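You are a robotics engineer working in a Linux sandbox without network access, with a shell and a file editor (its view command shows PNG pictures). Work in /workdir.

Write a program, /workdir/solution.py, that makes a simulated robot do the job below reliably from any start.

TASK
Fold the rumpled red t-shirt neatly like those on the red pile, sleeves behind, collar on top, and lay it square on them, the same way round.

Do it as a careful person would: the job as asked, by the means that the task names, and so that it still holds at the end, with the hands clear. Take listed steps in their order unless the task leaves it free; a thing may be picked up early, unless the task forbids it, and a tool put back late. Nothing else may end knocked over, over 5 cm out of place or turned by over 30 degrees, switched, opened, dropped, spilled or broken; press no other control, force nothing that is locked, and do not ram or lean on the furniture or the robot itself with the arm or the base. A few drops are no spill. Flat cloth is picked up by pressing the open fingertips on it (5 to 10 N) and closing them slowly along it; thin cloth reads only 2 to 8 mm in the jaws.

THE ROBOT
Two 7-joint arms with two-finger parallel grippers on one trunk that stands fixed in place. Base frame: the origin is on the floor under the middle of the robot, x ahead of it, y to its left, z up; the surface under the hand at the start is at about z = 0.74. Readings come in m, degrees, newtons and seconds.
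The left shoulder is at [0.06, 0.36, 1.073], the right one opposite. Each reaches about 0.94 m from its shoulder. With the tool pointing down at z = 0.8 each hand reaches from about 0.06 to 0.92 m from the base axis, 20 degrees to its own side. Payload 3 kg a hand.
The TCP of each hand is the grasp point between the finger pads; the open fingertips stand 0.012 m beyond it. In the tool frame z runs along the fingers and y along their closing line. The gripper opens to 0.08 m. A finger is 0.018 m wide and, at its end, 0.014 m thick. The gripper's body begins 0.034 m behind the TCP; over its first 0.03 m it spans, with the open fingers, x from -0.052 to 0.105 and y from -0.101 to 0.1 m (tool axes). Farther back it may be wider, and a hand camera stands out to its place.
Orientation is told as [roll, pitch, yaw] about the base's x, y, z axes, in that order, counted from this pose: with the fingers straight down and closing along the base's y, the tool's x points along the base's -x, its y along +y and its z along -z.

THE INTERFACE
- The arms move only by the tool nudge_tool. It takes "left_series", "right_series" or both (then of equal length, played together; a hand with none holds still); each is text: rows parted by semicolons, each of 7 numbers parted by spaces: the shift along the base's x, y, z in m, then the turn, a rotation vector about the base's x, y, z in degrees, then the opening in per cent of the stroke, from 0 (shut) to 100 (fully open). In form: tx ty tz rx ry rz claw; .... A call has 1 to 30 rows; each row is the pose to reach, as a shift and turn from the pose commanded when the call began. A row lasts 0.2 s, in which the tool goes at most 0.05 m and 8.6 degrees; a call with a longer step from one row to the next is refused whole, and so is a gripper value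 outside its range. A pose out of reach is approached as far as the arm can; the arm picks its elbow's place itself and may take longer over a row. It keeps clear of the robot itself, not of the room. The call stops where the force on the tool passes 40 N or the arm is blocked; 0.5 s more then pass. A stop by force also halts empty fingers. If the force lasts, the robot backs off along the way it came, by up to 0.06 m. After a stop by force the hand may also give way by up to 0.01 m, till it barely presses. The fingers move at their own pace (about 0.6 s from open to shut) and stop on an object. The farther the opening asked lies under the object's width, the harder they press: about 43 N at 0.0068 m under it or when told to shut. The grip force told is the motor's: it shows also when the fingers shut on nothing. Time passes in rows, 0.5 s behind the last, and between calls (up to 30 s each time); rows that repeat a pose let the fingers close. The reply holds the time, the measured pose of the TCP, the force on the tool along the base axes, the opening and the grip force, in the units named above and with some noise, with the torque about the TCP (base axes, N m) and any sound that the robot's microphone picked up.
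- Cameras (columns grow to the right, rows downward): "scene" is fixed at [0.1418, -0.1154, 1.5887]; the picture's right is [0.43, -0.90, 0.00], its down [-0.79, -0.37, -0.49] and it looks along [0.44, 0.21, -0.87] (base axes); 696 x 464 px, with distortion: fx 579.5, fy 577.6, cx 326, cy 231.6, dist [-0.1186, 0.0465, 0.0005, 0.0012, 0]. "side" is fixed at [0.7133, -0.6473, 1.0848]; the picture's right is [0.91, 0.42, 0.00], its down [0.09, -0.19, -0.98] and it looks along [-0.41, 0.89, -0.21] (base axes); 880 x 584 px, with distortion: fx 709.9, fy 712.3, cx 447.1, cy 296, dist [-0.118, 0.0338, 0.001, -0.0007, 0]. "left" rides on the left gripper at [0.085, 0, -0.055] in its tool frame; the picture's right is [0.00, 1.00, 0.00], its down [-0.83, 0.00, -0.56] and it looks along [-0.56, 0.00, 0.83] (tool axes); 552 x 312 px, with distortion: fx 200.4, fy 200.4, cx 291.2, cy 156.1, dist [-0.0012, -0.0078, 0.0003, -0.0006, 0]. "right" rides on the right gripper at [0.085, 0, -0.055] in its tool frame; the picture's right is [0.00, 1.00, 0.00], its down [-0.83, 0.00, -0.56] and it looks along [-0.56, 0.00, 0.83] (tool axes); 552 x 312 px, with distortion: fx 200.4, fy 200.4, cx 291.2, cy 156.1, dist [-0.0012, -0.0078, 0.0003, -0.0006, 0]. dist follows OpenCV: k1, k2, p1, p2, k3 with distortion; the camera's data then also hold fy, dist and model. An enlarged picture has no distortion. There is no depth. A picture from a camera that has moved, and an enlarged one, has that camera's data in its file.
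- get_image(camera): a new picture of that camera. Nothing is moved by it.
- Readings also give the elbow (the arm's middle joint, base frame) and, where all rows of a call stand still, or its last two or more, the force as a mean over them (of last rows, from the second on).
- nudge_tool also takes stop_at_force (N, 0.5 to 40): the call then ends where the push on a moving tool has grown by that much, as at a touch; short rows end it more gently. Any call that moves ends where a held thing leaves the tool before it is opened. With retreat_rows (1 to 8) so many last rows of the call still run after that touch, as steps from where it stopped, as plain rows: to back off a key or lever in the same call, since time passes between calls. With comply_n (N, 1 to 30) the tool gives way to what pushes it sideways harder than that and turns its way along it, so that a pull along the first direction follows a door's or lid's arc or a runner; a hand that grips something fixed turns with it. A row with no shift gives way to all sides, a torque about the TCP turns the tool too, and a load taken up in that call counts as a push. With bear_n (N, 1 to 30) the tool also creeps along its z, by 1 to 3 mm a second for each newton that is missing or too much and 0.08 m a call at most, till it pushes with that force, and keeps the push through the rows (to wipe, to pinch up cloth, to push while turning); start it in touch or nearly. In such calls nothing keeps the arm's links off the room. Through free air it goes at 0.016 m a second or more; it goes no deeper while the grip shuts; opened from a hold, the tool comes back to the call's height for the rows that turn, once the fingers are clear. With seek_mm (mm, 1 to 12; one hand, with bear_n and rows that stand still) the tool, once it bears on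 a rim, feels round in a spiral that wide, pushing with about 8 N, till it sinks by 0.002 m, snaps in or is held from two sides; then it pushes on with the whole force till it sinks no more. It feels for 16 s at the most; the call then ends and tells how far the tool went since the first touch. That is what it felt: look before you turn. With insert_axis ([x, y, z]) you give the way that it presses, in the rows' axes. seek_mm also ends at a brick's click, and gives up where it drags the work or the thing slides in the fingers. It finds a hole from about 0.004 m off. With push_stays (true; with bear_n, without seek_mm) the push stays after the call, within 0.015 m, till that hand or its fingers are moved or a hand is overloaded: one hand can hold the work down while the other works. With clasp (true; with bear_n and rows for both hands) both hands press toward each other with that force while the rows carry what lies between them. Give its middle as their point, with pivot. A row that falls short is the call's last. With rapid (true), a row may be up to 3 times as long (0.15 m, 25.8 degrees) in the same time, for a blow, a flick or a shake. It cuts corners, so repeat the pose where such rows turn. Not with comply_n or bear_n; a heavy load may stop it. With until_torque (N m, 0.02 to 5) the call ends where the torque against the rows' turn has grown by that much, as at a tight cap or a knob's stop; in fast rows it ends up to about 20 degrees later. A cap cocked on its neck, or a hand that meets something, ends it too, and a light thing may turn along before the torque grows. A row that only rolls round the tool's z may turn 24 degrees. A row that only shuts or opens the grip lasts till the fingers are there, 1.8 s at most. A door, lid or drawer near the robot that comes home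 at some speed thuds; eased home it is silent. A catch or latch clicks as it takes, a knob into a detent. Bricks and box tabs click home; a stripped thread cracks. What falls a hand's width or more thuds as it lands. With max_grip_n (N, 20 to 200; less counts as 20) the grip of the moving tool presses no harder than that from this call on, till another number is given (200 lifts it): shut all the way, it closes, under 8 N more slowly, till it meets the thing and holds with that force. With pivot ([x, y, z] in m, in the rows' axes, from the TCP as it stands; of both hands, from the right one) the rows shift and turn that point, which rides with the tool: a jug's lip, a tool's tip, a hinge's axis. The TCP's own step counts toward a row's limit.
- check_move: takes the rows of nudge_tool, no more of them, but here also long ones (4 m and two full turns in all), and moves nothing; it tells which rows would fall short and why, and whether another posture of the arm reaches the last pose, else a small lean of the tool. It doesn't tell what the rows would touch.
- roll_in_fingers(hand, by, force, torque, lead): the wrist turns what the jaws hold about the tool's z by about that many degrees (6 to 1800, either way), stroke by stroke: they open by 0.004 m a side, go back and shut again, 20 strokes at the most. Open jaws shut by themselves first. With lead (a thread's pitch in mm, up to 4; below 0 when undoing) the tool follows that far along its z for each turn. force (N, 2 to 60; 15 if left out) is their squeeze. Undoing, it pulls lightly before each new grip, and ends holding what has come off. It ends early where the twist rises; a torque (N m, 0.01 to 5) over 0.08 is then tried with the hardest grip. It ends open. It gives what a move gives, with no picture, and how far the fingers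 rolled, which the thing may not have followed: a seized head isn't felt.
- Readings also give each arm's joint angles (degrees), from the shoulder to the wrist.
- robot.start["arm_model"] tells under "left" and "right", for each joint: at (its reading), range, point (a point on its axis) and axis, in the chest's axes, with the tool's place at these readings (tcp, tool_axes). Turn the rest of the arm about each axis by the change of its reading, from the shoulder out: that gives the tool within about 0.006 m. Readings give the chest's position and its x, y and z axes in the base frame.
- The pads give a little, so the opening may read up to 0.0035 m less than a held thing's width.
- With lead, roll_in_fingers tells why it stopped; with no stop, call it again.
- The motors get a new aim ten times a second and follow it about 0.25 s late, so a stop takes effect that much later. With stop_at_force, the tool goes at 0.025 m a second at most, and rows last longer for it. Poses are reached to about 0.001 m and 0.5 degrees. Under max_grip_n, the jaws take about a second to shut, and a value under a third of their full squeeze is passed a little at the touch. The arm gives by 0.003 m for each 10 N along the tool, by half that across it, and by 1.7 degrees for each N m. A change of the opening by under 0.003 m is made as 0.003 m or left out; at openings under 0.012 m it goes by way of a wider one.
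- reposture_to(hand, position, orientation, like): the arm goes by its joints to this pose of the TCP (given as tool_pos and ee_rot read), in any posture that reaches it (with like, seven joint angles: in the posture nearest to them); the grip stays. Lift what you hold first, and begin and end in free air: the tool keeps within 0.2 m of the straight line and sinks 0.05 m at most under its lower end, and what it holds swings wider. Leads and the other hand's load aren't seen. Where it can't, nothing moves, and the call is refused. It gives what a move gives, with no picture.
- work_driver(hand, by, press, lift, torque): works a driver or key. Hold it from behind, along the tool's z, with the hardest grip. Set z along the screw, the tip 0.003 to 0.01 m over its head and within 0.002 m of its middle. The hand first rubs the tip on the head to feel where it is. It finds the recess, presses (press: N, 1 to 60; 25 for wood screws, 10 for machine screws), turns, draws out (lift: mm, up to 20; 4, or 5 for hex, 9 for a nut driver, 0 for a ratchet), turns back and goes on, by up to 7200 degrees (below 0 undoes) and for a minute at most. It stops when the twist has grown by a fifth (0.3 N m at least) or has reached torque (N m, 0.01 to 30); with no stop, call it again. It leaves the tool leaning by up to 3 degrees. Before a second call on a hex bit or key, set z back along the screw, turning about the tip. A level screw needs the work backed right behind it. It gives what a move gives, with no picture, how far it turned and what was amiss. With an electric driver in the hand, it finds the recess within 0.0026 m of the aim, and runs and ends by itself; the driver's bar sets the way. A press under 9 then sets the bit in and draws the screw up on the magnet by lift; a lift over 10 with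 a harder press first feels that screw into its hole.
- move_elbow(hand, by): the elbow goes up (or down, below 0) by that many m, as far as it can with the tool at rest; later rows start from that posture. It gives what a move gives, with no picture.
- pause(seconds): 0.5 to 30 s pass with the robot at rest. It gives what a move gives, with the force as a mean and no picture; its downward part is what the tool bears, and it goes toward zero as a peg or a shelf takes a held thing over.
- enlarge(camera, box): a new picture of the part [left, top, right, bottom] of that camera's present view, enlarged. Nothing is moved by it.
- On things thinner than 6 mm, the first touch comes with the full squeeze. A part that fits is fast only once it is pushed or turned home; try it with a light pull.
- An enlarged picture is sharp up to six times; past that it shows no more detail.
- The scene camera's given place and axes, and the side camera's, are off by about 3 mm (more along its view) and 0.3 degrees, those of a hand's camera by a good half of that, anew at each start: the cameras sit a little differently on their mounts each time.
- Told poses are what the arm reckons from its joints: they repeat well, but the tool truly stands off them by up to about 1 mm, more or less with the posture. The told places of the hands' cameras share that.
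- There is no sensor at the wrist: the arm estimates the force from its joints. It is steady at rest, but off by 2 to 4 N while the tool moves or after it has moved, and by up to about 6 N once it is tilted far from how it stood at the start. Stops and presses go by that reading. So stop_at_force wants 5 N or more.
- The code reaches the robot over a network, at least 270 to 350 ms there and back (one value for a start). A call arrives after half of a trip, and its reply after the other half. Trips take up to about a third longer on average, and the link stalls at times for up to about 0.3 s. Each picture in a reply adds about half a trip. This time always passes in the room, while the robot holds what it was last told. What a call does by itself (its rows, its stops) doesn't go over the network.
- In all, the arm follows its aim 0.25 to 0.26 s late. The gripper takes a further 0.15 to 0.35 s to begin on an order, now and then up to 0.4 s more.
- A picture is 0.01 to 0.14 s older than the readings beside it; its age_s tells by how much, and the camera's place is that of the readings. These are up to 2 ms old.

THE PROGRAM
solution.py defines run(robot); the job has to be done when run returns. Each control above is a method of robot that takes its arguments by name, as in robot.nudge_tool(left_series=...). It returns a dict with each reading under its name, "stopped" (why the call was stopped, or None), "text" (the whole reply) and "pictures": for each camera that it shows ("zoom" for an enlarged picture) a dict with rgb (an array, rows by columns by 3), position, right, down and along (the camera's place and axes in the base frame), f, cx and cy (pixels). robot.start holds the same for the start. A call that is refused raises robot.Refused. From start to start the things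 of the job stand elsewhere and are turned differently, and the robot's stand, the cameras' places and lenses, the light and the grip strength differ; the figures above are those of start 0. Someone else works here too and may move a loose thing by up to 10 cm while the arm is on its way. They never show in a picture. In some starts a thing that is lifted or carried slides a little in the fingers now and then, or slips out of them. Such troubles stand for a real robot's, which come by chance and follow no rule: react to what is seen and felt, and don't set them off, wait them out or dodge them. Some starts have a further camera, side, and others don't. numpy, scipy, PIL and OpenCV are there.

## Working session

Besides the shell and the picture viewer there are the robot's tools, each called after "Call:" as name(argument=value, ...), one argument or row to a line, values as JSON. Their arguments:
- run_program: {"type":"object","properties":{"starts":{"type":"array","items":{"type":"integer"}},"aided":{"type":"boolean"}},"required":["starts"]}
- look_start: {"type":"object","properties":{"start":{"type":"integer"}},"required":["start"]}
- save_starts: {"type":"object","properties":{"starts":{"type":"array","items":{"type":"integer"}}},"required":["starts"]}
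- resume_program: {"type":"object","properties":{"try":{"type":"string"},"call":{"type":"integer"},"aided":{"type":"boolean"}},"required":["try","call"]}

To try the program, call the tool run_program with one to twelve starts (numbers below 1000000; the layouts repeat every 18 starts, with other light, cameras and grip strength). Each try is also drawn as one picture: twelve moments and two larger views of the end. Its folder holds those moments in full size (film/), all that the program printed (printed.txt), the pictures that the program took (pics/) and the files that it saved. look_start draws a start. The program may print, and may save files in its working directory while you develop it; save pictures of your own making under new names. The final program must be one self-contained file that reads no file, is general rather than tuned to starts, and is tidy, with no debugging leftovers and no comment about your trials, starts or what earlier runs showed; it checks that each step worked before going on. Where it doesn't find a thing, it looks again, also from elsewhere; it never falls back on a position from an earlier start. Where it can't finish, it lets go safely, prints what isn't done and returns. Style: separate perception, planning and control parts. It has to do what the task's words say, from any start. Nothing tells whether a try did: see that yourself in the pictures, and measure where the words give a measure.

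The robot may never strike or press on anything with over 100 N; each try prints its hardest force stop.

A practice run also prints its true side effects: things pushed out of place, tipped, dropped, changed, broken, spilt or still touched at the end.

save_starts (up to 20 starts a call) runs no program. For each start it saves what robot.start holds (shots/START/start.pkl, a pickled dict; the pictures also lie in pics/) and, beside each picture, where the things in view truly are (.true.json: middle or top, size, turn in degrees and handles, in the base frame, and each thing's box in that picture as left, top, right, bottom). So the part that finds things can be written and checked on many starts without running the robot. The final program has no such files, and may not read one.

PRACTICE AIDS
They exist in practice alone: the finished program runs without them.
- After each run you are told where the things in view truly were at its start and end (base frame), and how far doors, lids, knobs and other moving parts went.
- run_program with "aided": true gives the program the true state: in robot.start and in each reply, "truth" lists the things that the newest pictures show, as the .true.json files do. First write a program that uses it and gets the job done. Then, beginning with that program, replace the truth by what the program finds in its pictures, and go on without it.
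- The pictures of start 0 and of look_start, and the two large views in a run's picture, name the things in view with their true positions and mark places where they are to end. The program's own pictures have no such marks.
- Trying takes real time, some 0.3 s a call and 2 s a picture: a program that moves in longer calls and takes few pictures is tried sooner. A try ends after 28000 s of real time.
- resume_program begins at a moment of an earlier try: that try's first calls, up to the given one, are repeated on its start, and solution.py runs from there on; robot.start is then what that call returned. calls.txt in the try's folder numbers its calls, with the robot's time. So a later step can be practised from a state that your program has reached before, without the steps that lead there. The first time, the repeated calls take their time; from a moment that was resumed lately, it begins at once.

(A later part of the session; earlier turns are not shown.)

```bash
cd /workdir && cat src/c_plan.py
```

```text
# ---------------------------------------------------------------------------------------------------------------------
# Planning
# ---------------------------------------------------------------------------------------------------------------------

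# A pose is an array: the place of the TCP, the yaw, the fingers' lean as a level vector, and the opening in per cent.
PLACE, HEIGHT, YAW, LEAN, OPENING = slice(0, 3), 2, 3, slice(4, 6), 6

TOUCH = 0.018           # height of the TCP from which a pinch starts to press
BITE = 0.006            # a pinch closes this far inside the cloth's edge
TIP = 0.024             # the cloth that a pinch takes into the jaws
PINCH_OPENING, RELEASE_OPENING = 42, 45
FINGER_SPAN = 0.048     # between the fingertips' middles at that opening
CAMERA = np.array([-0.085, 0, 0.055])       # from the TCP of an upright hand with no yaw
SIDE_BY_SIDE = {"left": -90, "right": 90}   # yaws at which the hands close along x, cameras apart
ROBOT_SHOULDER = {hand: np.array([0.06, 0.36 * SIDE[hand], 1.073]) for hand in HANDS}
LOW_REACH, HIGH_REACH, INNER_REACH = 0.85, 0.915, 0.36

# The shirt is folded with its collar near on the left, so that neither arm has to reach over the other hand.
FOLDING_ANGLES = 135, 142, 149

# A two-handed or one-handed move with cloth: where each hand pinches, its path, and the heading it leaves along.
Move = namedtuple("Move", "pinches paths onward")


def pose(point, z, yaw, opening=0, lean=(0, 0)):
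    return np.array([point[0], point[1], z, yaw, lean[0], lean[1], opening], float)


def changed(start, shift=(0, 0), rise=0, opening=None):
    end = start + np.r_[shift, rise, 0, 0, 0, 0]
    if opening is not None:
        end[OPENING] = opening
    return end


def rotation(target):
    lean_x, lean_y = target[LEAN]
    return Rotation.from_rotvec([lean_y, -lean_x, 0], degrees=True) * Rotation.from_euler("z", target[YAW], degrees=True)


def bearing(hand, point):
    return heading(point[:2] - ROBOT_SHOULDER[hand][:2])


def reach_margin(hand, target):
    """How far the wrist stays from both ends of the arm's reach; negative beyond them."""
    back = rotation(target).apply([0, 0, 1])
    flange = target[PLACE] + 0.207 * back - ROBOT_SHOULDER[hand]
    wrist = np.hypot(flange @ back, np.linalg.norm(np.cross(flange, back)) - 0.088)
    return min(0.702 - wrist, wrist - 0.245)


def clears_table(target):
    """Whether the gripper's body and camera stay above the table."""
    body = rotation(target).apply([(x, y, 0.034) for x in (-0.105, 0.052) for y in (-0.1, 0.1)])
    return target[HEIGHT] + body[:, 2].min() > TABLE_Z + 0.01


def posture(hand, target):
    """Joint angles with the elbow straight above the arm, where it keeps clear of the room."""
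    direction = bearing(hand, target)
    return [-SIDE[hand] * direction, 15, 0, 120, 0, 45, SIDE[hand] * (target[YAW] - direction)]


def leaned(hand, target, toward, wish=0, least=-15, most=25):
    """The pose with its fingers leaning along a heading, as near to the wished angle as reach allows."""
    options = [pose(target, target[HEIGHT], target[YAW], target[OPENING], angle * unit(toward))
               for angle in sorted(np.arange(least, most + 1, 2.5), key=lambda a: abs(a - wish))]
    return max(options, key=lambda option: (clears_table(option), min(reach_margin(hand, option), 0)))


def reachable(hand, target, most=30):
    return leaned(hand, target, bearing(hand, target), most=most)


def in_reach(hand, target):
    return target if reach_margin(hand, target) >= 0 else reachable(hand, target)


def closing_yaw(hand, point, line, near):
    """The yaw within the wrist's range at which the fingers close along a line, nearest to a given yaw."""
    yaws = wrap(line - 90) + np.arange(-360, 361, 180)
    wrist = SIDE[hand] * (yaws - bearing(hand, point))
    return min(yaws[(wrist > -198) & (wrist < 105)], key=lambda yaw: abs(yaw - near))


def on_table(point, site):
    """The nearest point at which the fingers have the table under them."""
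    return np.array([max(point[0], site.near + 0.01), point[1]])


def pinch_pose(hand, point, inward, near_yaw, wish=0, thickness=0):
    """A pinch that closes along a heading, with the inner fingertip on cloth of some thickness and the outer one on
    the table. Beyond that the hand leans only about the closing line: a positive lean lowers its camera. At the end
    of its reach it also turns the line."""
    options = []
    for turn in (0, 15, -15, 30, -30, 45, -45):
        yaw = closing_yaw(hand, point, inward + turn, near_yaw)
        upright = pose(point, TABLE_Z + TOUCH + thickness, yaw, PINCH_OPENING)
        options.append(leaned(hand, upright, yaw, wish, least=-25, most=15))
        options[-1][LEAN] += np.degrees(thickness / FINGER_SPAN) * unit(inward + turn)
    return max(options, key=lambda option: min(reach_margin(hand, option), 0))


def pair_pinches(points, lines, thickness=0):
    """Pinches for both hands that will be side by side once their line is turned along y. Hands that are close
    together lean apart, and one that has the other arm reaching past it leans back."""
    turn = wrap(90 - heading(points["left"] - points["right"]))
    span = distance(*points.values())
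    apart, passing = 10 if span < 0.2 else 0, 40 if span < 0.27 else 52
    return {hand: pinch_pose(hand, points[hand], lines[hand], SIDE_BY_SIDE[hand] - turn,
                             15 if -SIDE[hand] * turn > passing else apart, thickness) for hand in HANDS}


def viewpoint(hand, point, height):
    """A pose from which the hand's camera looks down on a point, past the open fingers."""
    target = pose((0, 0), 0, SIDE_BY_SIDE[hand], 100, (0, 15 * SIDE[hand]))
    target[PLACE] = at(point + (0, 0.06 * SIDE[hand]), TABLE_Z + height) - rotation(target).apply(CAMERA)
    target[0] = max(target[0], 0.36)
    while reach_margin(hand, target) < 0 and target[0] > 0.36:
        target[0] -= 0.01
    return target


def parking(hand):
    return pose((0.42, 0.32 * SIDE[hand]), 1.16, SIDE_BY_SIDE[hand], 100)


def best_frame(site, angles, footprint, reaches):
    """Where a footprint lies clear on the table with some of its points (hand, point, limit) in reach. The first of
    the angles is preferred."""
    origins = np.stack(np.meshgrid(np.arange(0.2, 0.9, 0.005), np.arange(-0.4, 0.4, 0.005)), axis=-1).reshape(-1, 2)
    options = []
    for angle in angles:
        turned = Frame(0, angle)
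        low, high = origins + turned.world(footprint).min(axis=0), origins + turned.world(footprint).max(axis=0)
        clearance = np.minimum(low[:, 1] - site.right, site.left - high[:, 1])
        cost = (np.maximum(site.near + 0.015 - low[:, 0], 0) + 2 * np.maximum(0.03 - clearance, 0)
                + 0.1 * np.maximum(0.07 - clearance, 0) + 0.0003 * abs(angle - angles[0]))
        for hand, point, limit in reaches:
            way = np.linalg.norm(origins + turned.world(point) - ROBOT_SHOULDER[hand][:2], axis=1)
            cost += 3 * np.maximum(way - limit, 0) + 3 * np.maximum(INNER_REACH - way, 0) + 0.02 * way ** 4
        cost += np.maximum(0.315 - low[:, 0], 0)
        options.append((cost.min(), Frame(origins[cost.argmin()], angle)))
    return min(options, key=lambda option: option[0])[1]


def lay_profile(drop):
    """Way gone and height over the surface for a hand that lays down what hangs from it."""
    return [(0, drop + 0.045), (0, drop + 0.005), (0.035, drop - 0.055), (drop - 0.068, 0.06), (drop + 0.01, 0.022)]


def lay_pose(hand, point, height, turn):
    return reachable(hand, pose(point, TABLE_Z + height, SIDE_BY_SIDE[hand] + turn), most=30 if height < 0.1 else 65)


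def plan_side_hang(cuff, hem, site):
    """Hangs the shirt by a cuff and a hem corner and lays it out away from the robot."""
    cuff_hand = "left" if cuff.point[1] > hem.point[1] else "right"
    hem_hand, side = OTHER[cuff_hand], SIDE[cuff_hand]
    points = {cuff_hand: on_table(cuff.point + 0.011 * unit(cuff.along) + BITE * unit(cuff.inward), site),
              hem_hand: on_table(hem.point + 0.008 * unit(hem.along) + 0.009 * unit(hem.inward), site)}
    pinches = pair_pinches(points, {cuff_hand: cuff.inward, hem_hand: hem.along})
    profile = lay_profile(0.425)
    travel = profile[-1][0]
    footprint = np.array([(-0.035, 0), (0.11, 0), (0.28, 0.07), (0.47, 0.01), (0.38, -0.30), (0.11, -0.24)]) * (1, side)
    frame = best_frame(site, side * np.array([20, 10, 0]), footprint,
                       [(cuff_hand, (0, 0), HIGH_REACH), (cuff_hand, footprint[3], LOW_REACH - 0.02),
                        (hem_hand, footprint[4], LOW_REACH - 0.02), (hem_hand, footprint[1], LOW_REACH)])
    paths = {cuff_hand: [lay_pose(cuff_hand, frame.world((way, 0)), height, frame.angle) for way, height in profile],
             hem_hand: [lay_pose(hem_hand, frame.world((way - 0.09 * way / travel, -0.288 * side)),
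                                 height - 0.05 * (1 - way / travel), frame.angle) for way, height in profile]}
    return Move(pinches, paths, frame.angle)


def plan_shoulder_hang(top, site):
    """Hangs the shirt by its shoulders and lays it out towards the robot, where it is to be folded."""
    angle = heading(top.edges[1].point - top.edges[-1].point) - 90
    left_side = 1 if abs(wrap(angle)) < 90 else -1
    edges = {hand: top.edges[left_side * SIDE[hand]] for hand in HANDS}
    points = {hand: on_table(edge.point - BITE * unit(edge.outward), site) for hand, edge in edges.items()}
    pinches = pair_pinches(points, {hand: angle + 180 + np.clip(wrap(edge.outward - angle), -45, 45)
                                    for hand, edge in edges.items()})
    across = min(distance(*points.values()) / 2 + 0.008, top.hanger[1])
    profile = [(way - LENGTH - 0.022, height) for way, height in lay_profile(LENGTH + top.hanger[0])]
    footprint = [(along, side * out) for side in (1, -1) for along, out in [*TOP_EDGE[-4:], (-LENGTH, HALF_WIDTH)]]
    goal = best_frame(site, FOLDING_ANGLES, footprint,
                      [("left", (-LENGTH, -across), HIGH_REACH), ("right", (-LENGTH + 0.05, -HALF_WIDTH), LOW_REACH),
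                       ("left", (-0.12, 0.2), LOW_REACH), ("right", (profile[-1][0], across), LOW_REACH)])
    paths = {hand: [lay_pose(hand, goal.world((along, -SIDE[hand] * across)), height, goal.angle - 180)
                    for along, height in profile] for hand in HANDS}
    return Move(pinches, paths, goal.angle)


def arc(hand, start, point, rise):
    """Poses that carry a pinched edge over a fold to a point."""
    poses = []
    for angle in np.linspace(0, np.pi, 9)[1:]:
        step = (1 - np.cos(angle)) / 2 * (at(point, TABLE_Z + 0.026) - start[PLACE])
        poses.append(in_reach(hand, changed(start, step[:2], step[2] + rise * np.sin(angle), 0)))
    return poses


def room(point, right):
    """How far a point lies to the left of the right arm, and that direction."""
    aside = unit(bearing("right", right) + 90)
    return (point - ROBOT_SHOULDER["right"])[:2] @ aside, aside


def give_room(left, right):
    """The left hand's pose, leaned away from the right forearm where that reaches closely past it."""
    gap, aside = room(left[PLACE] + rotation(left).apply([0, 0, 0.25]), right)
    lean = np.clip(np.degrees((0.19 - gap) / 0.25), 0, 18)
    return pose(left, left[HEIGHT], left[YAW], left[OPENING], left[LEAN] - lean * aside)


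def plan_side_fold(shirt, body, width, site):
    """Folds a side over the back by its sleeve and its hem corner, for a packet of some width. The second side makes
    up for what the first came out too wide or too narrow. Where the right arm is in its way, the left hand waits."""
    frame, side = body.frame, -1 if 1 in body.folded else 1
    local = frame.local(shirt.outline) * (1, side)
    sleeve = local[(local[:, 0] > -0.17) & (local[:, 0] < -0.105)]
    corner = frame.world((-LENGTH, side * HALF_WIDTH))
    up = np.clip(0.014 + 1.5 * (distance(corner, ROBOT_SHOULDER["right"][:2]) - LOW_REACH), 0.014, 0.07)
    hem = frame.local(shirt.edge_near(frame.world((-LENGTH + up, side * (HALF_WIDTH + 0.01)))).point) * (1, side)
    inward, pinches, paths = frame.angle - 90 * side, {}, {}
    for hand, edge, yaw, wish, line in (("left", sleeve[sleeve[:, 1].argmax()], frame.angle - 180, 15, width / 2 + 0.012),
                                        ("right", hem, frame.angle, 0, width / 2 + 0.005)):
        point = on_table(frame.world((edge - (0, BITE)) * (1, side)), site)
        along, across = frame.local(point) * (1, side) + (0, BITE)
        if body.folded:
            first_side = -local[np.abs(local[:, 0] - along) < 0.04, 1].min()
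            line = np.clip(width + 0.003 - first_side, line - 0.016, line + 0.008)
        flap = max(across - line, 0.03)
        pinches[hand] = pinch_pose(hand, point, inward, yaw, wish)
        goal = frame.world((along, side * (across - 2 * flap + TIP - BITE)))
        paths[hand] = arc(hand, pinches[hand], goal, 0.72 * (flap - 0.012))
    left, right = paths["left"], paths["right"]
    if room(left[-1][PLACE], right[-1])[0] > 0.15:
        paths["left"] = [give_room(*poses) for poses in zip(left, right)]
    else:
        paths["left"] = [*np.linspace(changed(pinches["left"], opening=0), left[1], len(right) + 1)[1:], *left[2:]]
    return Move(pinches, paths, inward)


def plan_half_fold(strip, frame, site):
    """Folds the collar end over the hem, by the shoulders. A strip whose hem is out of reach is drawn nearer first."""
    local = frame.local(strip.outline)
    top = local[(local[:, 0] > -0.08) & (local[:, 0] < -0.035), 1]
    draw = max(0, distance(frame.world((-0.34, -0.07)), ROBOT_SHOULDER["left"][:2]) - 0.78)
    points = {}
    for hand in HANDS:
        side = -SIDE[hand]
        corner = frame.world((-0.02, side * max(np.max(side * top) - 0.009, 0.07)))
        points[hand] = on_table(strip.edge_near(corner).point - BITE * unit(frame.angle), site)
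    pinches, paths = pair_pinches(points, dict.fromkeys(HANDS, frame.angle + 180), 0.004), {}
    for hand, point in points.items():
        along, across = frame.local(point)
        drawn = changed(pinches[hand], draw * unit(frame.angle), 0.004, 0)
        goal = frame.world((draw - LENGTH - along - BITE + TIP, across + CREEP))
        paths[hand] = [drawn] + arc(hand, drawn, goal, 0.12)
    return Move(pinches, paths, frame.angle + 180)


# A packet drawn by a corner follows like a trailer, with its axle this far behind the hand and its collar this far
# round from the course. Its top half creeps a little towards the hand.
TRAILER, LEAD, CREEP = 0.15, 141, 0.004
# The axle's way still to go, the hand's height over the table, and how much nearer that brings the hand to the axle.
# The hand is highest where the packet's far half climbs the pile, which it would otherwise push along.
CLIMB = np.array([(0, 0.15, 0.05), (0.04, 0.145, 0.047), (0.085, 0.12, 0.035), (0.14, 0.085, 0.018),
                  (0.225, 0.075, 0.015), (0.30, 0.035, 0)])


def plan_transfer(packet, pile, site):
    """Draws the packet onto the pile by the left corner of its fold, on a curve that ends as straight as there is
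    room for."""
    corner = np.array((BITE, packet.width / 2 - 0.014))
    pinch = pinch_pose("left", packet.frame.world(corner), packet.frame.angle, packet.frame.angle + 90, thickness=0.009)
    course = pile.frame.angle + LEAD
    end = pile.frame.world(corner + ((pile.length - packet.length) / 2 + 0.018, 0))
    first, last = pinch[:2] - TRAILER * unit(packet.frame.angle + LEAD), end - TRAILER * unit(course)

    def holding(point, height, direction):
        yaw = min(pinch[YAW] + wrap(direction - LEAD - packet.frame.angle), bearing("left", point) + 105)
        return reachable("left", pose(point, TABLE_Z + height, yaw))

    share = np.linspace(0, 1, 31)[:, None]
    for run_up in np.arange(min(0.3, 0.6 * distance(first, last)), 0.03, -0.02):
        bend = last - run_up * unit(course)
        track = (1 - share) ** 2 * first + 2 * share * (1 - share) * bend + share ** 2 * last
        directions = heading(((1 - share) * (bend - first) + share * (last - bend)).T)
        to_go = np.r_[np.cumsum(np.linalg.norm(np.diff(track[::-1], axis=0), axis=1))[::-1], 0]
        heights, nearer = (np.interp(to_go, CLIMB[:, 0], CLIMB[:, k]) for k in (1, 2))
        path = [holding(axle + (TRAILER - near) * unit(direction), height, direction)
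                for axle, near, height, direction in zip(track, nearer, heights, directions)][2:]
        if all(reach_margin("left", step) >= 0 and step[0] < site.far - 0.13 for step in path):
            break
    path += [holding(end - back * unit(course), height, course) for back, height in ((0.02, 0.11), (0, 0.07))]
    return Move({"left": pinch}, {"left": [changed(pinch, opening=0), *path]}, pile.frame.angle + 180)
```

```bash
cd /workdir && cat src/d_ctl.py src/e_job.py; cat dev/dbg.py; cat build.sh
```

```text
# ---------------------------------------------------------------------------------------------------------------------
# Control
# ---------------------------------------------------------------------------------------------------------------------

class Trouble(Exception):
    """A step didn't work; the job lets go, looks and goes on from what it sees."""


class Arms:
    """Moves the hands through absolute poses and takes pictures."""
    ROW_WAY, ROW_TURN, CALL_ROWS = 0.047, 8.3, 30

    def __init__(self, robot):
        self.robot, self.readings = robot, robot.start
        self.yaw = {hand: -60 * SIDE[hand] for hand in HANDS}
        self.opening = {hand: min(100, self.gap(hand) / 0.0008) * (self.gap(hand) > 0.009) for hand in HANDS}

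    def gap(self, hand):
        return self.readings[hand + "_finger_gap"]

    def holds(self, hand):
        return self.opening[hand] == 0 and self.gap(hand) > 0.0007

    def pose(self, hand):
        turned = Rotation.from_euler("xyz", self.readings[hand + "_ee_rot"], degrees=True)
        fingers = turned.apply([0, 0, -1])
        lean = np.degrees(np.arccos(np.clip(-fingers[2], -1, 1))) * unit(heading(fingers))
        now = pose(self.readings[hand + "_tool_pos"], self.readings[hand + "_tool_pos"][2], 0, self.opening[hand], lean)
        yaw = heading((rotation(now).inv() * turned).apply([1, 0, 0]))
        now[YAW] = self.yaw[hand] + wrap(yaw - self.yaw[hand])
        return now

    @staticmethod
    def series(start, rows):
        back = rotation(start).inv()
        return ";".join("%.4f %.4f %.4f %.2f %.2f %.2f %.1f" % (
            *(row - start)[PLACE], *(rotation(row) * back).as_rotvec(degrees=True), row[OPENING]) for row in rows)

    def play(self, rows, **options):
        """Runs rows of poses; raises Trouble where they are stopped or fall short."""
        for first in range(0, len(next(iter(rows.values()))), self.CALL_ROWS):
            part = {hand: poses[first:first + self.CALL_ROWS] for hand, poses in rows.items()}
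            texts = {hand + "_series": self.series(rows[hand][first - 1] if first else self.pose(hand), poses)
                     for hand, poses in part.items()}
            try:
                self.readings = self.robot.nudge_tool(**texts, **options)
            except self.robot.Refused as refusal:
                raise Trouble(f"a move was refused: {refusal}") from refusal
            for hand, poses in part.items():
                self.yaw[hand], self.opening[hand] = poses[-1][YAW], poses[-1][OPENING]
            if self.readings["stopped"]:
                raise Trouble(f"a move was stopped: {self.readings['stopped']}")
            if "out of reach" in self.readings["text"]:
                raise Trouble("a move fell short")

    def move(self, paths, way=ROW_WAY, settle=0, **options):
        """Takes the hands together through equally many poses, by straight lines."""
        rows = {hand: [self.pose(hand)] for hand in paths}
        for targets in zip(*paths.values()):
            steps = [target - rows[hand][-1] for hand, target in zip(paths, targets)]
            count = int(max(max(np.linalg.norm(step[PLACE]) / way,
                                (abs(step[YAW]) + np.linalg.norm(step[LEAN])) / self.ROW_TURN) for step in steps)) + 1
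            for hand, target in zip(paths, targets):
                rows[hand].extend(np.linspace(rows[hand][-1], target, count + 1)[1:])
        self.play({hand: poses[1:] + poses[-1:] * settle for hand, poses in rows.items()}, **options)

    def go(self, hand, target):
        """Takes a hand through free air to a pose, with its elbow up."""
        if np.abs(self.pose(hand) - target)[:OPENING] @ [1, 1, 1, 0.001, 0.001, 0.001] > 0.008:
            try:
                self.readings = self.robot.reposture_to(
                    hand=hand, position=target[PLACE].tolist(), like=[float(q) for q in posture(hand, target)],
                    orientation=rotation(target).as_euler("xyz", degrees=True).tolist())
            except self.robot.Refused as refusal:
                raise Trouble(f"the {hand} arm finds no way: {refusal}") from refusal
            self.yaw[hand] = target[YAW]
            if self.readings["stopped"]:
                raise Trouble(f"a move was stopped: {self.readings['stopped']}")

    def open(self, hands, opening):
        rows = {hand: [changed(self.pose(hand), opening=opening)] for hand in hands if self.opening[hand] != opening}
        if rows:
            self.play(rows)

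    def pinch(self, poses):
        """Presses the open fingertips on the cloth and closes them."""
        self.move({hand: [target] for hand, target in poses.items()}, way=0.035)
        self.play({hand: [self.pose(hand)] * 2 + [changed(self.pose(hand), opening=0)] for hand in poses}, bear_n=7)
        self.check_hold(poses)

    def check_hold(self, hands):
        for hand in hands:
            if not self.holds(hand):
                raise Trouble(f"the {hand} hand holds no cloth")

    def carry(self, paths, **options):
        self.move(paths, **options)
        self.check_hold(paths)

    def release(self, hands, onward, stroke):
        """Opens the hands, each about its inner finger, strokes the freed edge flat along a heading, and lifts off."""
        opened = {hand: changed(self.pose(hand), 0.0004 * RELEASE_OPENING * unit(onward), opening=RELEASE_OPENING)
                  for hand in hands}
        paths = {hand: [in_reach(hand, changed(start, way * unit(onward), rise))
                        for way, rise in ((0, 0), (0, 0), (stroke, 0), (stroke, 0.09))] for hand, start in opened.items()}
        self.move(paths, way=0.02)

    def picture(self, camera):
        return self.robot.get_image(camera=camera)["pictures"][camera]

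    def close_up(self, camera, picture, points):
        """An enlarged picture of the part of a camera's view that holds the points."""
        pixels, size = project(picture, points), np.array(picture["rgb"].shape[1::-1])
        low, high = np.clip(pixels.min(axis=0), 0, size - 20), np.clip(pixels.max(axis=0), 20, size)
        return self.robot.enlarge(camera=camera, box=[int(k) for k in (*low, *high)])["pictures"]["zoom"]


# ---------------------------------------------------------------------------------------------------------------------
# The job
# ---------------------------------------------------------------------------------------------------------------------

class Job:
    def __init__(self, robot):
        self.arms = Arms(robot)
        self.shirt_at, self.pile_at = np.array([0.55, -0.03]), None
        self.site = self.pile = self.as_seen = None
        self.hangs = 0

    # Looking

    def aim(self, hand, point, height):
        self.arms.go(OTHER[hand], parking(OTHER[hand]))
        self.arms.go(hand, viewpoint(hand, point, height))
        self.arms.open([hand], 100)

    def detail(self, hand, picture, garment, z):
        """The garment again, from an enlarged picture."""
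        low, high = garment.outline.min(axis=0) - 0.03, garment.outline.max(axis=0) + 0.03
        box = np.array([(x, y, z) for x in (low[0], high[0]) for y in (low[1], high[1])])
        view = TopView([self.arms.close_up(hand, picture, box), picture], z, low, high)
        return max(view.garments(), key=lambda g: g.area, default=None)

    def look(self):
        for _ in range(4):
            aimed = self.shirt_at
            self.aim("right", aimed, 0.53)
            pictures = [self.arms.picture("right"), self.arms.picture("left")]
            self.as_seen = table_view([self.arms.picture("scene")])
            view = table_view(pictures)
            garments = view.garments()
            if len(garments) < 2:
                continue
            if self.pile_at is None:
                pile = max(garments, key=lambda g: g.print_area())
            else:
                pile = min(garments, key=lambda g: distance(g.centre, self.pile_at))
            shirt = max((g for g in garments if g is not pile), key=lambda g: g.area)
            self.shirt_at, self.pile_at = shirt.centre, pile.centre
            if self.site is None:
                self.arms.go("right", parking("right"))
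                self.site = find_site(table_view([self.arms.picture("right"), *pictures]), shirt, pile)
                continue
            self.site = self.site._replace(left=pile.outline[:, 1].min())
            if distance(shirt.centre, aimed) < 0.09:
                return self.detail("right", pictures[0], shirt, CLOTH_Z)
        raise Trouble("the shirt isn't found")

    def look_at_pile(self, z=PILE_Z - 0.005):
        self.aim("left", self.pile_at - (0, 0.05), 0.45)
        picture = self.arms.picture("left")
        view = TopView([picture], z, self.pile_at - 0.28, self.pile_at + 0.28, 0.002)
        pile = min(view.garments(), key=lambda g: distance(g.centre, self.pile_at))
        self.pile_at = pile.centre
        return measure_packet(self.detail("left", picture, pile, z))

    # Steps

    def take(self, pinches):
        """Pinches the cloth, unless something has been moved since the last look."""
        for hand in HANDS:
            if hand not in pinches:
                self.arms.go(hand, parking(hand))
        for hand in sorted(pinches, reverse=True):
            self.arms.go(hand, changed(pinches[hand], rise=0.09))
        self.arms.open(pinches, PINCH_OPENING)
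        as_seen, self.as_seen = self.as_seen, None
        if as_seen and as_seen.differs(table_view([self.arms.picture("scene")])):
            raise Trouble("something on the table has been moved")
        self.arms.pinch(pinches)

    def hang_and_lay(self, move):
        arms, paths = self.arms, move.paths
        self.take(move.pinches)
        inward = (paths["right"][0] - paths["left"][0])[:2] * 0.055
        arms.carry({hand: [changed(arms.pose(hand), rise=0.11), changed(paths[hand][0], SIDE[hand] * inward)]
                    for hand in HANDS})
        arms.carry({hand: paths[hand][:1] for hand in HANDS}, way=0.008, settle=3)
        arms.carry({hand: paths[hand][1:] for hand in HANDS}, way=0.03)
        self.shirt_at = np.mean([path[k][:2] for path in paths.values() for k in (0, -1)], axis=0)
        arms.release(HANDS, move.onward, 0.025)

    def carry_out(self, move, way, stroke):
        """Takes the cloth along the paths and lets it go. A hand that is done first makes way for the other."""
        self.take(move.pinches)
        paths = move.paths
        while paths:
            count = min(map(len, paths.values()))
            self.arms.carry({hand: path[:count] for hand, path in paths.items()}, way=way)
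            done = [hand for hand in paths if len(paths[hand]) == count]
            self.arms.release(done, move.onward, stroke)
            paths = {hand: path[count:] for hand, path in paths.items() if hand not in done}
            if paths:
                self.arms.go(done[0], parking(done[0]))

    def spread(self, shirt, body, face_down):
        """Hangs the shirt up and lays it out: by its shoulders where that leaves it face down, else by a side."""
        top = top_of(shirt, body.frame) if body and not body.folded else find_top(shirt)
        if top and (abs(wrap(top.frame.angle)) > 90) == face_down:
            self.hangs += 1
            self.hang_and_lay(plan_shoulder_hang(top, self.site))
        elif top:
            side = -1 if (wrap(top.frame.angle) > 0) == face_down else 1
            self.hang_and_lay(plan_side_hang(*corners_of_side(shirt, top.frame, side), self.site))
        else:
            self.hang_and_lay(plan_side_hang(*find_cuff_and_hem(shirt), self.site))

    def fold(self, shirt, body):
        if len(body.folded) < 2:
            self.carry_out(plan_side_fold(shirt, body, self.pile.width, self.site), 0.03, 0.005)
        else:
            self.carry_out(plan_half_fold(shirt, body.frame, self.site), 0.03, 0.005)
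            self.shirt_at = body.frame.world((-0.75 * LENGTH, 0))

    def transfer(self, packet):
        self.pile = self.look_at_pile()
        self.carry_out(plan_transfer(packet, self.pile, self.site), 0.02, 0)
        self.look_at_pile(PILE_Z + 0.012)

    def advance(self):
        """Looks at the shirt and takes it one step further. Tells whether it lies on the pile."""
        shirt = self.look()
        packet = measure_packet(shirt) if shirt.area < 0.045 else None
        if packet:
            self.transfer(packet)
            return True
        face_down = shirt.print_area() < 0.0002
        body = find_open_body(shirt) or find_folded_body(shirt, self.pile.width / 2 + 0.003, FOLDING_ANGLES[1])
        placed = body and face_down and abs(wrap(body.frame.angle - FOLDING_ANGLES[1])) < 20
        if placed and (body.smooth or body.straight and self.hangs >= 4):
            self.fold(shirt, body)
        else:
            self.spread(shirt, body, face_down)
        return False

    def let_go(self):
        """Opens the hands just above where they are, and takes them up and apart."""
        for hand in HANDS:
            for shift, rise, opening in ((0, 0.01, None), (0, 0, 60), (0.03, 0.1, 60)):
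                target = changed(self.arms.pose(hand), (0, shift * SIDE[hand]), rise, opening)
                with suppress(Trouble):
                    self.arms.move({hand: [in_reach(hand, target)]})

    def run(self):
        self.look()
        self.pile = self.look_at_pile()
        for _ in range(12):
            try:
                if self.advance():
                    break
            except Trouble as trouble:
                print(trouble)
                self.let_go()
        self.arms.go("left", parking("left"))


def run(robot):
    Job(robot).run()


# ---- development wrapper ----
import time as _time, traceback as _tb, inspect as _insp
_T0=_time.time()
def log(*a):
    with open('log.txt','a') as f: print(*a,file=f)
def _fmt(v):
    if isinstance(v,np.ndarray): return '('+' '.join('%.3f'%x for x in v.ravel()[:8])+')'
    if isinstance(v,(float,np.floating)): return '%.4f'%v if abs(v)<1 else '%.1f'%v
    if isinstance(v,dict): return '{'+', '.join('%s:%s'%(str(k)[:1] if isinstance(k,str) else k,_fmt(x)) for k,x in v.items())+'}'
    if isinstance(v,(tuple,list)): return type(v).__name__[0]+'['+' '.join(_fmt(x) for x in v)+']'
    if isinstance(v,Garment): return 'G(%s a%.3f p%.1f)'%(_fmt(v.centre),v.area,v.print_area()*1e4)
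    return str(v)[:30]
_play=Arms.play
def _lplay(s,rows,**o):
    tag='/'.join([f.function for f in _insp.stack()[1:4] if f.function not in('move','w','carry')][:2])
    try: _play(s,rows,**o)
    finally:
        l=s.readings; f=lambda v,n=3:' '.join('%.*f'%(n,x) for x in v)
        log('[%s] t=%.1f real=%.0f %s'%(tag,l['time_s'],_time.time()-_T0,l['stopped'] or ''))
        for h in HANDS:
            if h in rows: log('   ',h[0],f(l[h+'_tool_pos']),'|',f(s.pose(h)[3:6],0),'| F',f(l[h+'_wrist_force'],0),'| gap %.1f'%(l[h+'_finger_gap']*1e3),'| el',f(l[h+'_elbow'],2),'| q',f(l[h+'_joint angles'],0))
        extra=[x for x in l['text'].split('\n') if not x.startswith(('left_','right_','time_s','chest','left joints','right joints','stopped in'))]
        if extra: log('    !!',extra)
Arms.play=_lplay
_go=Arms.go
def _lgo(s,h,t):
    t0=s.readings['time_s']
    try: _go(s,h,t)
    finally:
        l=s.readings; f=lambda v,n=3:' '.join('%.*f'%(n,x) for x in v)
        if l['time_s']!=t0:
            log('[go] t=%.1f real=%.0f %s'%(l['time_s'],_time.time()-_T0,l['stopped'] or ''))
            log('   ',h[0],f(l[h+'_tool_pos']),'|',f(s.pose(h)[3:6],0),'| F',f(l[h+'_wrist_force'],0),'| gap %.1f'%(l[h+'_finger_gap']*1e3),'| el',f(l[h+'_elbow'],2),'| q',f(l[h+'_joint angles'],0))
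            extra=[x for x in l['text'].split('\n') if not x.startswith(('left_','right_','time_s','chest','left joints','right joints','stopped in'))]
            if extra: log('    !!',extra)
Arms.go=_lgo
def _trace(fn):
    def w(*a,**k):
        r=fn(*a,**k); log('>',fn.__name__,_fmt(r)[:200]); return r
    return w
for _n in [n for n in list(globals()) if n.startswith(('find_','measure_','plan_','fit_'))]: globals()[_n]=_trace(globals()[_n])
_n_img=[0]
_detail=Job.detail
def _ldetail(s,*a,**k):
    g=_detail(s,*a,**k); _n_img[0]+=1
    if g is not None:
        log('> detail',_n_img[0],_fmt(g))
        np.savez_compressed('v%02d.npz'%_n_img[0],rgb=g.view.rgb.astype(np.uint8),low=g.view.low,red=g.view.red,table=g.view.table)
    return g
Job.detail=_ldetail

_run=Job.run
def _lrun(s):
    try: _run(s)
    except Exception as e:
        log('EXC',_tb.format_exc()[-900:]); print('EXC',repr(e)[:150])
Job.run=_lrun
_close=Arms.close_up
def _lclose(s,camera,picture,points):
    pixels, size = project(picture, points), np.array(picture["rgb"].shape[1::-1])
    low, high = np.clip(pixels.min(axis=0), 0, size - 20), np.clip(pixels.max(axis=0), 20, size)
    r=s.robot.enlarge(camera=camera, box=[int(k) for k in (*low, *high)])
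    if r.get('truth'):
        T=r['truth'] if isinstance(r['truth'],list) else r['truth']['things']
        log('> truth',' | '.join(sorted('%s %s %s'%(t['name'][:3],t['centre'],t.get('top_z',t.get('yaw'))) for t in T if 'shirt' in t['name'])))
    return r["pictures"]["zoom"]
Arms.close_up=_lclose
def _ldiff(s,o):
    a=ndimage.binary_opening(s.red & o.table | s.table & o.red, iterations=2).sum()*s.cell**2; log('> swapped %.5f'%a); return _diff(s,o)
_diff=TopView.differs; TopView.differs=_ldiff
#!/bin/bash
cd /workdir; cat src/a_head.py src/b_see.py src/c_plan.py src/d_ctl.py src/e_job.py "$@" > solution.py; python3 -c "import solution"
```

```bash
cd /workdir && ls runs | tail -15; python3 seq.py '033_*'; cat seq.py; cat vv.py; ls runs/033_start218 runs/033_start218/film
```

```text
032_start211
032_start212
032_start213
033_start218
033_start219
033_start222
033_start223
033_start224
033_start225
033_start226
033_start228
033_start229
033_start231
033_start232
033_start241
033_start218 | v3 SIDE l1.9 r3.4 | v4 SHLD l2.2 r2.2 | v5 BTF SHLD l2.2 r2.2 | v6 BTT sf l3.0 r2.6 | v7 sf l1.9 r2.9 | v8 hf l1.8 r1.8 | v9 | v10 tr l5.1 | v11
033_start219 | v3 SIDE l1.8 r2.4 | v4 SHLD l2.1 r2.1 | v5 BTT sf l2.4 r2.8 | v6 sf l2.1 r2.1 | v7 hf l0.0 r1.8 X X X X X X | v8 hf l0.0 r1.8 X X X X X X | v9 hf l0.0 r3.2 X X X X X X | v10 hf l0.0 r3.5 X X X X X X | v11 hf l0.0 r3.2 X X X X X X | v12 hf l1.8 r3.2 | v13 | v14 tr l4.6 | v15
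033_start222 | v3 SIDE l1.9 r2.8 | v4 SHLD l2.3 r2.2 | v5 BFF SHLD l2.2 r3.1 | v6 BTT sf l2.3 r2.5 | v7 sf l2.2 r2.5 | v8 hf l2.0 r0.0 X X X X X X | v9 hf l2.3 r0.0 X X X X X X | v10 hf l2.8 r1.8 | v11 | v12 tr l3.7 | v13
033_start223 | v3 SIDE l2.4 r2.4 | v4 SHLD l2.4 r2.4 | v5 BTT sf l2.0 r2.0 | v6 sf l2.0 r2.4 | v7 hf l1.7 r4.8 | v8 | v9 tr l3.7 | v10
033_start224 | v3 SIDE l2.3 r2.9 | v4 SHLD l3.4 r3.1 | v5 BTF SHLD l3.2 r2.9 | v6 BTT sf l2.3 r2.3 | v7 sf l2.3 r2.7 | v8 hf l0.0 r4.7 X X X X X X | v9 hf l5.8 r4.0 | v10 | v11 tr l4.1 | v12
033_start225 | v3 SIDE l2.6 r2.2 | v4 SHLD l2.2 r2.2 | v5 BTF SHLD l2.2 r2.4 | v6 BTT sf l1.8 r2.2 | v7 sf l2.2 r2.4 | v8 hf l4.4 r2.0 | v9 | v10 tr l3.5 | v11
033_start226 | v3 SIDE l1.9 r2.9 | v4 SHLD l2.2 r2.6 | v5 BTT sf l2.4 r2.6 | v6 sf l2.2 r2.6 | v7 hf l0.0 r1.8 X X X X X X | v8 hf l1.9 r2.7 | v9 | v10 tr l6.4 | v11
033_start228 | v3 SIDE l2.2 r3.6 | v4 SHLD l2.2 r2.5 | v5 BTT sf l2.5 r2.5 | v6 sf l2.2 r2.2 | v7 hf l2.9 r5.8 | v8 | v9 tr l4.3 | v10
033_start229 | v3 SIDE l2.3 r4.9 | v4 SHLD l2.3 r2.3 | v5 BTT sf l2.7 r2.3 | v6 sf l2.3 r2.7 | v7 hf l3.0 r2.7 | v8 | v9 tr l4.9 | v10
033_start231 | v3 SIDE l2.6 r2.6 | v4 SHLD l2.4 r2.4 | v5 BTT sf l2.1 r2.4 | v6 sf l2.4 r2.7 | v7 hf l2.1 r3.5 | v8 | v9 tr l6.1 STOP STOP X X STOP X X X X STOP X X X X X X
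033_start232 | v3 SIDE l2.2 r2.9 | v4 SHLD l2.2 r2.3 | v5 BTF SHLD l2.4 r2.4 | v6 BTF SHLD l2.4 r2.4 | v7 BTT sf l2.4 r2.6 | v8 sf l2.0 r2.4 | v9 hf l0.0 r3.6 X X X X X X | v10 hf l2.2 r3.4 STOP STOP X X STOP X X X X STOP STOP X X STOP X X X X | v11 hf l2.2 r3.5 X X X X X X | v12 | v13 tr l2.2 | v14
033_start241 | v3 SIDE l2.7 r3.5 | v4 SHLD l2.7 r3.2 | v5 BTF SHLD l3.0 r2.9 | v6 BFF SHLD l2.9 r2.5 | v7
# seq.py runs : one line per step
import sys,re,glob
for pat in sys.argv[1:]:
  for d in sorted(glob.glob('runs/'+pat)):
    o=[]; L=open(d+'/log.txt').read().split('\n')
    for i,l in enumerate(L):
        if l.startswith('> detail'): o.append('\n   v'+l.split()[2] if '-v' in sys.argv else '| v'+l.split()[2])
        m=re.match(r'> plan_(\w+)',l)
        if m: o.append({'side_hang':'SIDE','shoulder_hang':'SHLD','side_fold':'sf','half_fold':'hf','transfer':'tr'}.get(m.group(1),m.group(1)))
        if re.match(r'> find_open_body B',l): o.append('B'+''.join(x[0] for x in re.findall('True|False',l)))
        if l.startswith('> swapped') and float(l.split()[2])>0.0002: o.append('sw%.0f'%(float(l.split()[2])*1e4))
        if l.startswith('[pinch'):
            g=[x[4]+re.search(r'gap (\S+)',x).group(1) for x in L[i+1:i+3] if re.match(r'    [lr] ',x) and float(re.search(r'gap (\S+)',x).group(1))<15]
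            o+=g
        if l.startswith('[') and 'stopped' in l: o.append('STOP')
        if 'let_go/' in l: o.append('X')
    print(d[5:],' '.join(o[2:]))
#!/usr/bin/env python3
"""vv.py cols scale 'runs/017_start3:5-8' ... -> view/a.png ; x up, y left; grid ticks each 5 cm"""
import sys,glob,re,numpy as np,cv2
cols=int(sys.argv[1]); sc=float(sys.argv[2]); tiles=[]
for a in sys.argv[3:]:
    pat,_,rng=a.partition(':')
    for d in sorted(glob.glob(pat if pat.startswith('runs') else 'runs/'+pat+'*'),key=lambda s:[int(x) for x in re.findall(r'\d+',s)]):
        fs=sorted(glob.glob(d+'/v*.npz'))
        if rng:
            sel=[]
            for r in rng.split(','):
                if r.startswith('L'):
                    k=int(r[1:]); sel+= fs[-k:][:1] if len(fs)>=k else []
                else:
                    lo,_,hi=r.partition('-'); hi=hi or (99 if '-' in r else lo)
                    sel+=[f for f in fs if int(lo)<=int(f[-6:-4])<=int(hi)]
            fs=sel
        for f in fs:
            z=np.load(f); rgb=z['rgb'].astype(np.float32); low=z['low']
            rgb=np.clip(rgb*(170/max(60,np.percentile(rgb[...,0],90))),0,255).astype(np.uint8)
            h,w=rgb.shape[:2]
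            im=cv2.resize(rgb[::-1,::-1],None,fx=sc,fy=sc,interpolation=cv2.INTER_AREA if sc<1 else cv2.INTER_LINEAR).copy()
            for x in np.arange(np.ceil(low[0]/.05)*.05,low[0]+h/1000,.05):
                r=int((h-1-(x-low[0])*1000)*sc); cv2.line(im,(0,r),(5,r),(255,255,0)); 
                if round(x*100)%10==0: cv2.putText(im,'%.1f'%x,(6,r+4),0,.33,(255,255,0))
            for y in np.arange(np.ceil(low[1]/.05)*.05,low[1]+w/1000,.05):
                c=int((w-1-(y-low[1])*1000)*sc); cv2.line(im,(c,im.shape[0]-6),(c,im.shape[0]),(255,255,0))
                if round(y*100)%10==0: cv2.putText(im,'%.1f'%y,(c-10,im.shape[0]-8),0,.33,(255,255,0))
            cv2.putText(im,d.split('/')[-1].replace('_start',' s')+' '+f[-7:-4],(22,11),0,.4,(255,255,255))
            tiles.append(im)
rows=[tiles[i:i+cols] for i in range(0,len(tiles),cols)]
W=max(sum(t.shape[1]+2 for t in r) for r in rows); out=[]
for r in rows:
    H=max(t.shape[0] for t in r)+2; band=np.zeros((H,W,3),np.uint8); c=0
    for t in r: band[:t.shape[0],c:c+t.shape[1]]=t; c+=t.shape[1]+2
    out.append(band)
out=np.vstack(out); cv2.imwrite('view/a.png',out[...,::-1]); print(out.shape)
runs/033_start218:
calls.txt
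film
film.png
log.txt
pics
printed.txt
solution.py
v01.npz
v02.npz
v03.npz
v04.npz
v05.npz
v06.npz
v07.npz
v08.npz
v09.npz
v10.npz
v11.npz

runs/033_start218/film:
00_0s.png
01_15s.png
02_36s.png
03_57s.png
04_74s.png
05_99s.png
06_113s.png
07_136s.png
08_159s.png
09_189s.png
10_229s.png
11_270s.png
```

```bash
cd /workdir && tail -32 runs/033_start231/log.txt | cut -c1-260; echo; tail -45 runs/033_start232/log.txt | cut -c1-260
```

```text
    r 0.421 -0.349 1.280 | 90 -0 0 | F -1 0 -1 | gap 48.0 | el -0.04 -0.38 1.38 | q 7 -34 -3 120 -2 93 -86
    !! ['hardest press of base, trunk or arm so far: 43 N', 'stops so far: 4']
[let_go/run] t=242.0 real=917 
    r 0.421 -0.349 1.280 | 90 -0 0 | F -1 0 -1 | gap 48.0 | el -0.04 -0.38 1.38 | q 7 -34 -3 120 -2 93 -86
    !! ['hardest press of base, trunk or arm so far: 43 N', 'stops so far: 4']
[let_go/run] t=243.5 real=919 
    r 0.420 -0.380 1.381 | 90 -0 0 | F 0 2 -1 | gap 48.0 | el -0.01 -0.38 1.39 | q 6 -27 -6 99 -3 108 -90
    !! ['hardest press of base, trunk or arm so far: 43 N', 'stops so far: 4']
[go] t=248.3 real=924 
    l 0.420 0.320 1.161 | -90 -0 0 | F 1 -0 -0 | gap 47.7 | el -0.06 0.38 1.38 | q 7 -36 -1 139 -0 76 -83
    !! ['hardest press of base, trunk or arm so far: 43 N', 'stops so far: 4']
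[go] t=250.5 real=927 
    r 0.579 -0.142 1.195 | 90 0 -15 | F -1 0 -0 | gap 48.0 | el 0.15 -0.31 1.38 | q 36 4 -8 94 -13 88 -62
    !! ['hardest press of base, trunk or arm so far: 43 N', 'stops so far: 4']
[open/aim] t=252.1 real=929 
    r 0.579 -0.143 1.195 | 90 0 -15 | F -1 1 -1 | gap 80.0 | el 0.15 -0.31 1.38 | q 36 4 -8 94 -13 88 -62
    !! ['hardest press of base, trunk or arm so far: 43 N', 'stops so far: 4']
[go] t=256.5 real=937 
    r 0.473 -0.514 1.195 | 90 0 -15 | F -1 0 -2 | gap 80.0 | el 0.01 -0.35 1.40 | q -13 -24 -1 127 -16 74 -100
    !! ['hardest press of base, trunk or arm so far: 43 N', 'stops so far: 4']
EXC Traceback (most recent call last):
  File "solution.py", line 1034, in _lrun
    try: _run(s)
         ~~~~^^^
  File "solution.py", line 969, in run
    if self.advance():
       ~~~~~~~~~~~~^^
  File "solution.py", line 943, in advance
    packet = measure_packet(shirt) if shirt.area < 0.045 else None
                                      ^^^^^^^^^^
AttributeError: 'NoneType' object has no attribute 'area'


    !! ['hardest press of base, trunk or arm so far: 39 N', 'stops so far: 6']
> detail 12 G((0.553 -0.161) a0.030 p24.8)
> measure_packet P[F[(0.495 -0.097) -48.2] 0.1795 0.1715 0.0052]
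[go] t=361.2 real=1241 
    r 0.420 -0.320 1.160 | 90 0 -0 | F -1 -1 -0 | gap 80.0 | el -0.06 -0.38 1.38 | q 7 -36 -0 140 -0 76 -83
    !! ['hardest press of base, trunk or arm so far: 39 N', 'stops so far: 6']
[go] t=363.6 real=1243 
    l 0.495 0.238 1.115 | -90 -0 15 | F 1 1 -0 | gap 48.2 | el 0.06 0.36 1.40 | q 23 -15 -2 128 -15 73 -64
    !! ['hardest press of base, trunk or arm so far: 39 N', 'stops so far: 6']
[open/aim] t=365.8 real=1244 
    l 0.495 0.238 1.115 | -90 0 15 | F 1 0 -0 | gap 80.0 | el 0.06 0.36 1.40 | q 23 -15 -2 128 -15 73 -63
    !! ['hardest press of base, trunk or arm so far: 39 N', 'stops so far: 6']
> detail 13 G((0.493 0.288) a0.038 p29.7)
> measure_packet P[F[(0.397 0.291) -1.9] 0.2031 0.2054 0.0038]
> plan_transfer M[{l:(0.552 -0.053 0.767 41.781 7.158 -8.011 42.000)} {l:l[(0.552 -0.053 0.767 41.781 7.158 -8.011 0.000) (0.664 -0.039 0.775 6.947 0.000 -0.000 0.000) (0.671 -0.018 0.775 8.737 0.000 -0.000 0.000) (0
[go] t=371.7 real=1251 
    l 0.553 -0.053 0.858 | 42 7 -8 | F 2 0 1 | gap 80.0 | el 0.22 0.20 1.31 | q 50 30 -10 114 14 26 72
    !! ['hardest press of base, trunk or arm so far: 39 N', 'stops so far: 6']
[open/take] t=373.4 real=1252 
    l 0.553 -0.053 0.857 | 42 7 -8 | F 2 0 1 | gap 33.2 | el 0.22 0.20 1.31 | q 50 30 -10 114 14 26 72
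    !! ['hardest press of base, trunk or arm so far: 39 N', 'stops so far: 6']
> swapped 0.00000
[pinch/take] t=375.6 real=1257 
    l 0.552 -0.053 0.767 | 42 7 -8 | F 1 -1 2 | gap 33.4 | el 0.25 0.17 1.26 | q 47 41 -6 111 16 18 69
    !! ['hardest press of base, trunk or arm so far: 39 N', 'stops so far: 6']
[pinch/take] t=378.4 real=1272 
    l 0.554 -0.056 0.760 | 42 7 -8 | F 0 1 6 | gap 2.2 | el 0.25 0.17 1.25 | q 47 42 -6 110 17 17 69
    !! ['hardest press of base, trunk or arm so far: 39 N', 'stops so far: 6']
[carry_out] t=389.1 real=1336 
    l 0.435 0.362 0.807 | 88 -0 0 | F 1 -1 1 | gap 2.2 | el 0.19 0.33 1.37 | q 28 10 -24 159 17 13 75
    !! ['hardest press of base, trunk or arm so far: 39 N', 'stops so far: 6']
[release/carry_out] t=391.6 real=1348 
    l 0.417 0.362 0.898 | 88 -0 0 | F 1 1 1 | gap 36.2 | el 0.07 0.41 1.40 | q 29 -15 -33 163 -16 31 99
    !! ['hardest press of base, trunk or arm so far: 39 N', 'stops so far: 6']
[go] t=396.4 real=1352 
    l 0.493 0.231 1.115 | -90 0 15 | F 1 1 0 | gap 36.2 | el 0.06 0.36 1.40 | q 24 -15 -2 128 -15 73 -63
    !! ['hardest press of base, trunk or arm so far: 39 N', 'stops so far: 6']
[open/aim] t=398.6 real=1355 
    l 0.493 0.231 1.115 | -90 0 15 | F 0 1 0 | gap 79.9 | el 0.06 0.36 1.40 | q 24 -15 -2 128 -15 73 -63
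    !! ['hardest press of base, trunk or arm so far: 39 N', 'stops so far: 6']
> detail 14 G((0.501 0.288) a0.038 p25.2)
> measure_packet P[F[(0.401 0.289) -0.6624] 0.2047 0.1961 0.0055]
[go] t=401.7 real=1360 
    l 0.420 0.320 1.160 | -90 -0 -0 | F 2 1 -0 | gap 79.9 | el -0.06 0.37 1.38 | q 7 -36 -1 140 -0 76 -84
    !! ['hardest press of base, trunk or arm so far: 39 N', 'stops so far: 6']
```

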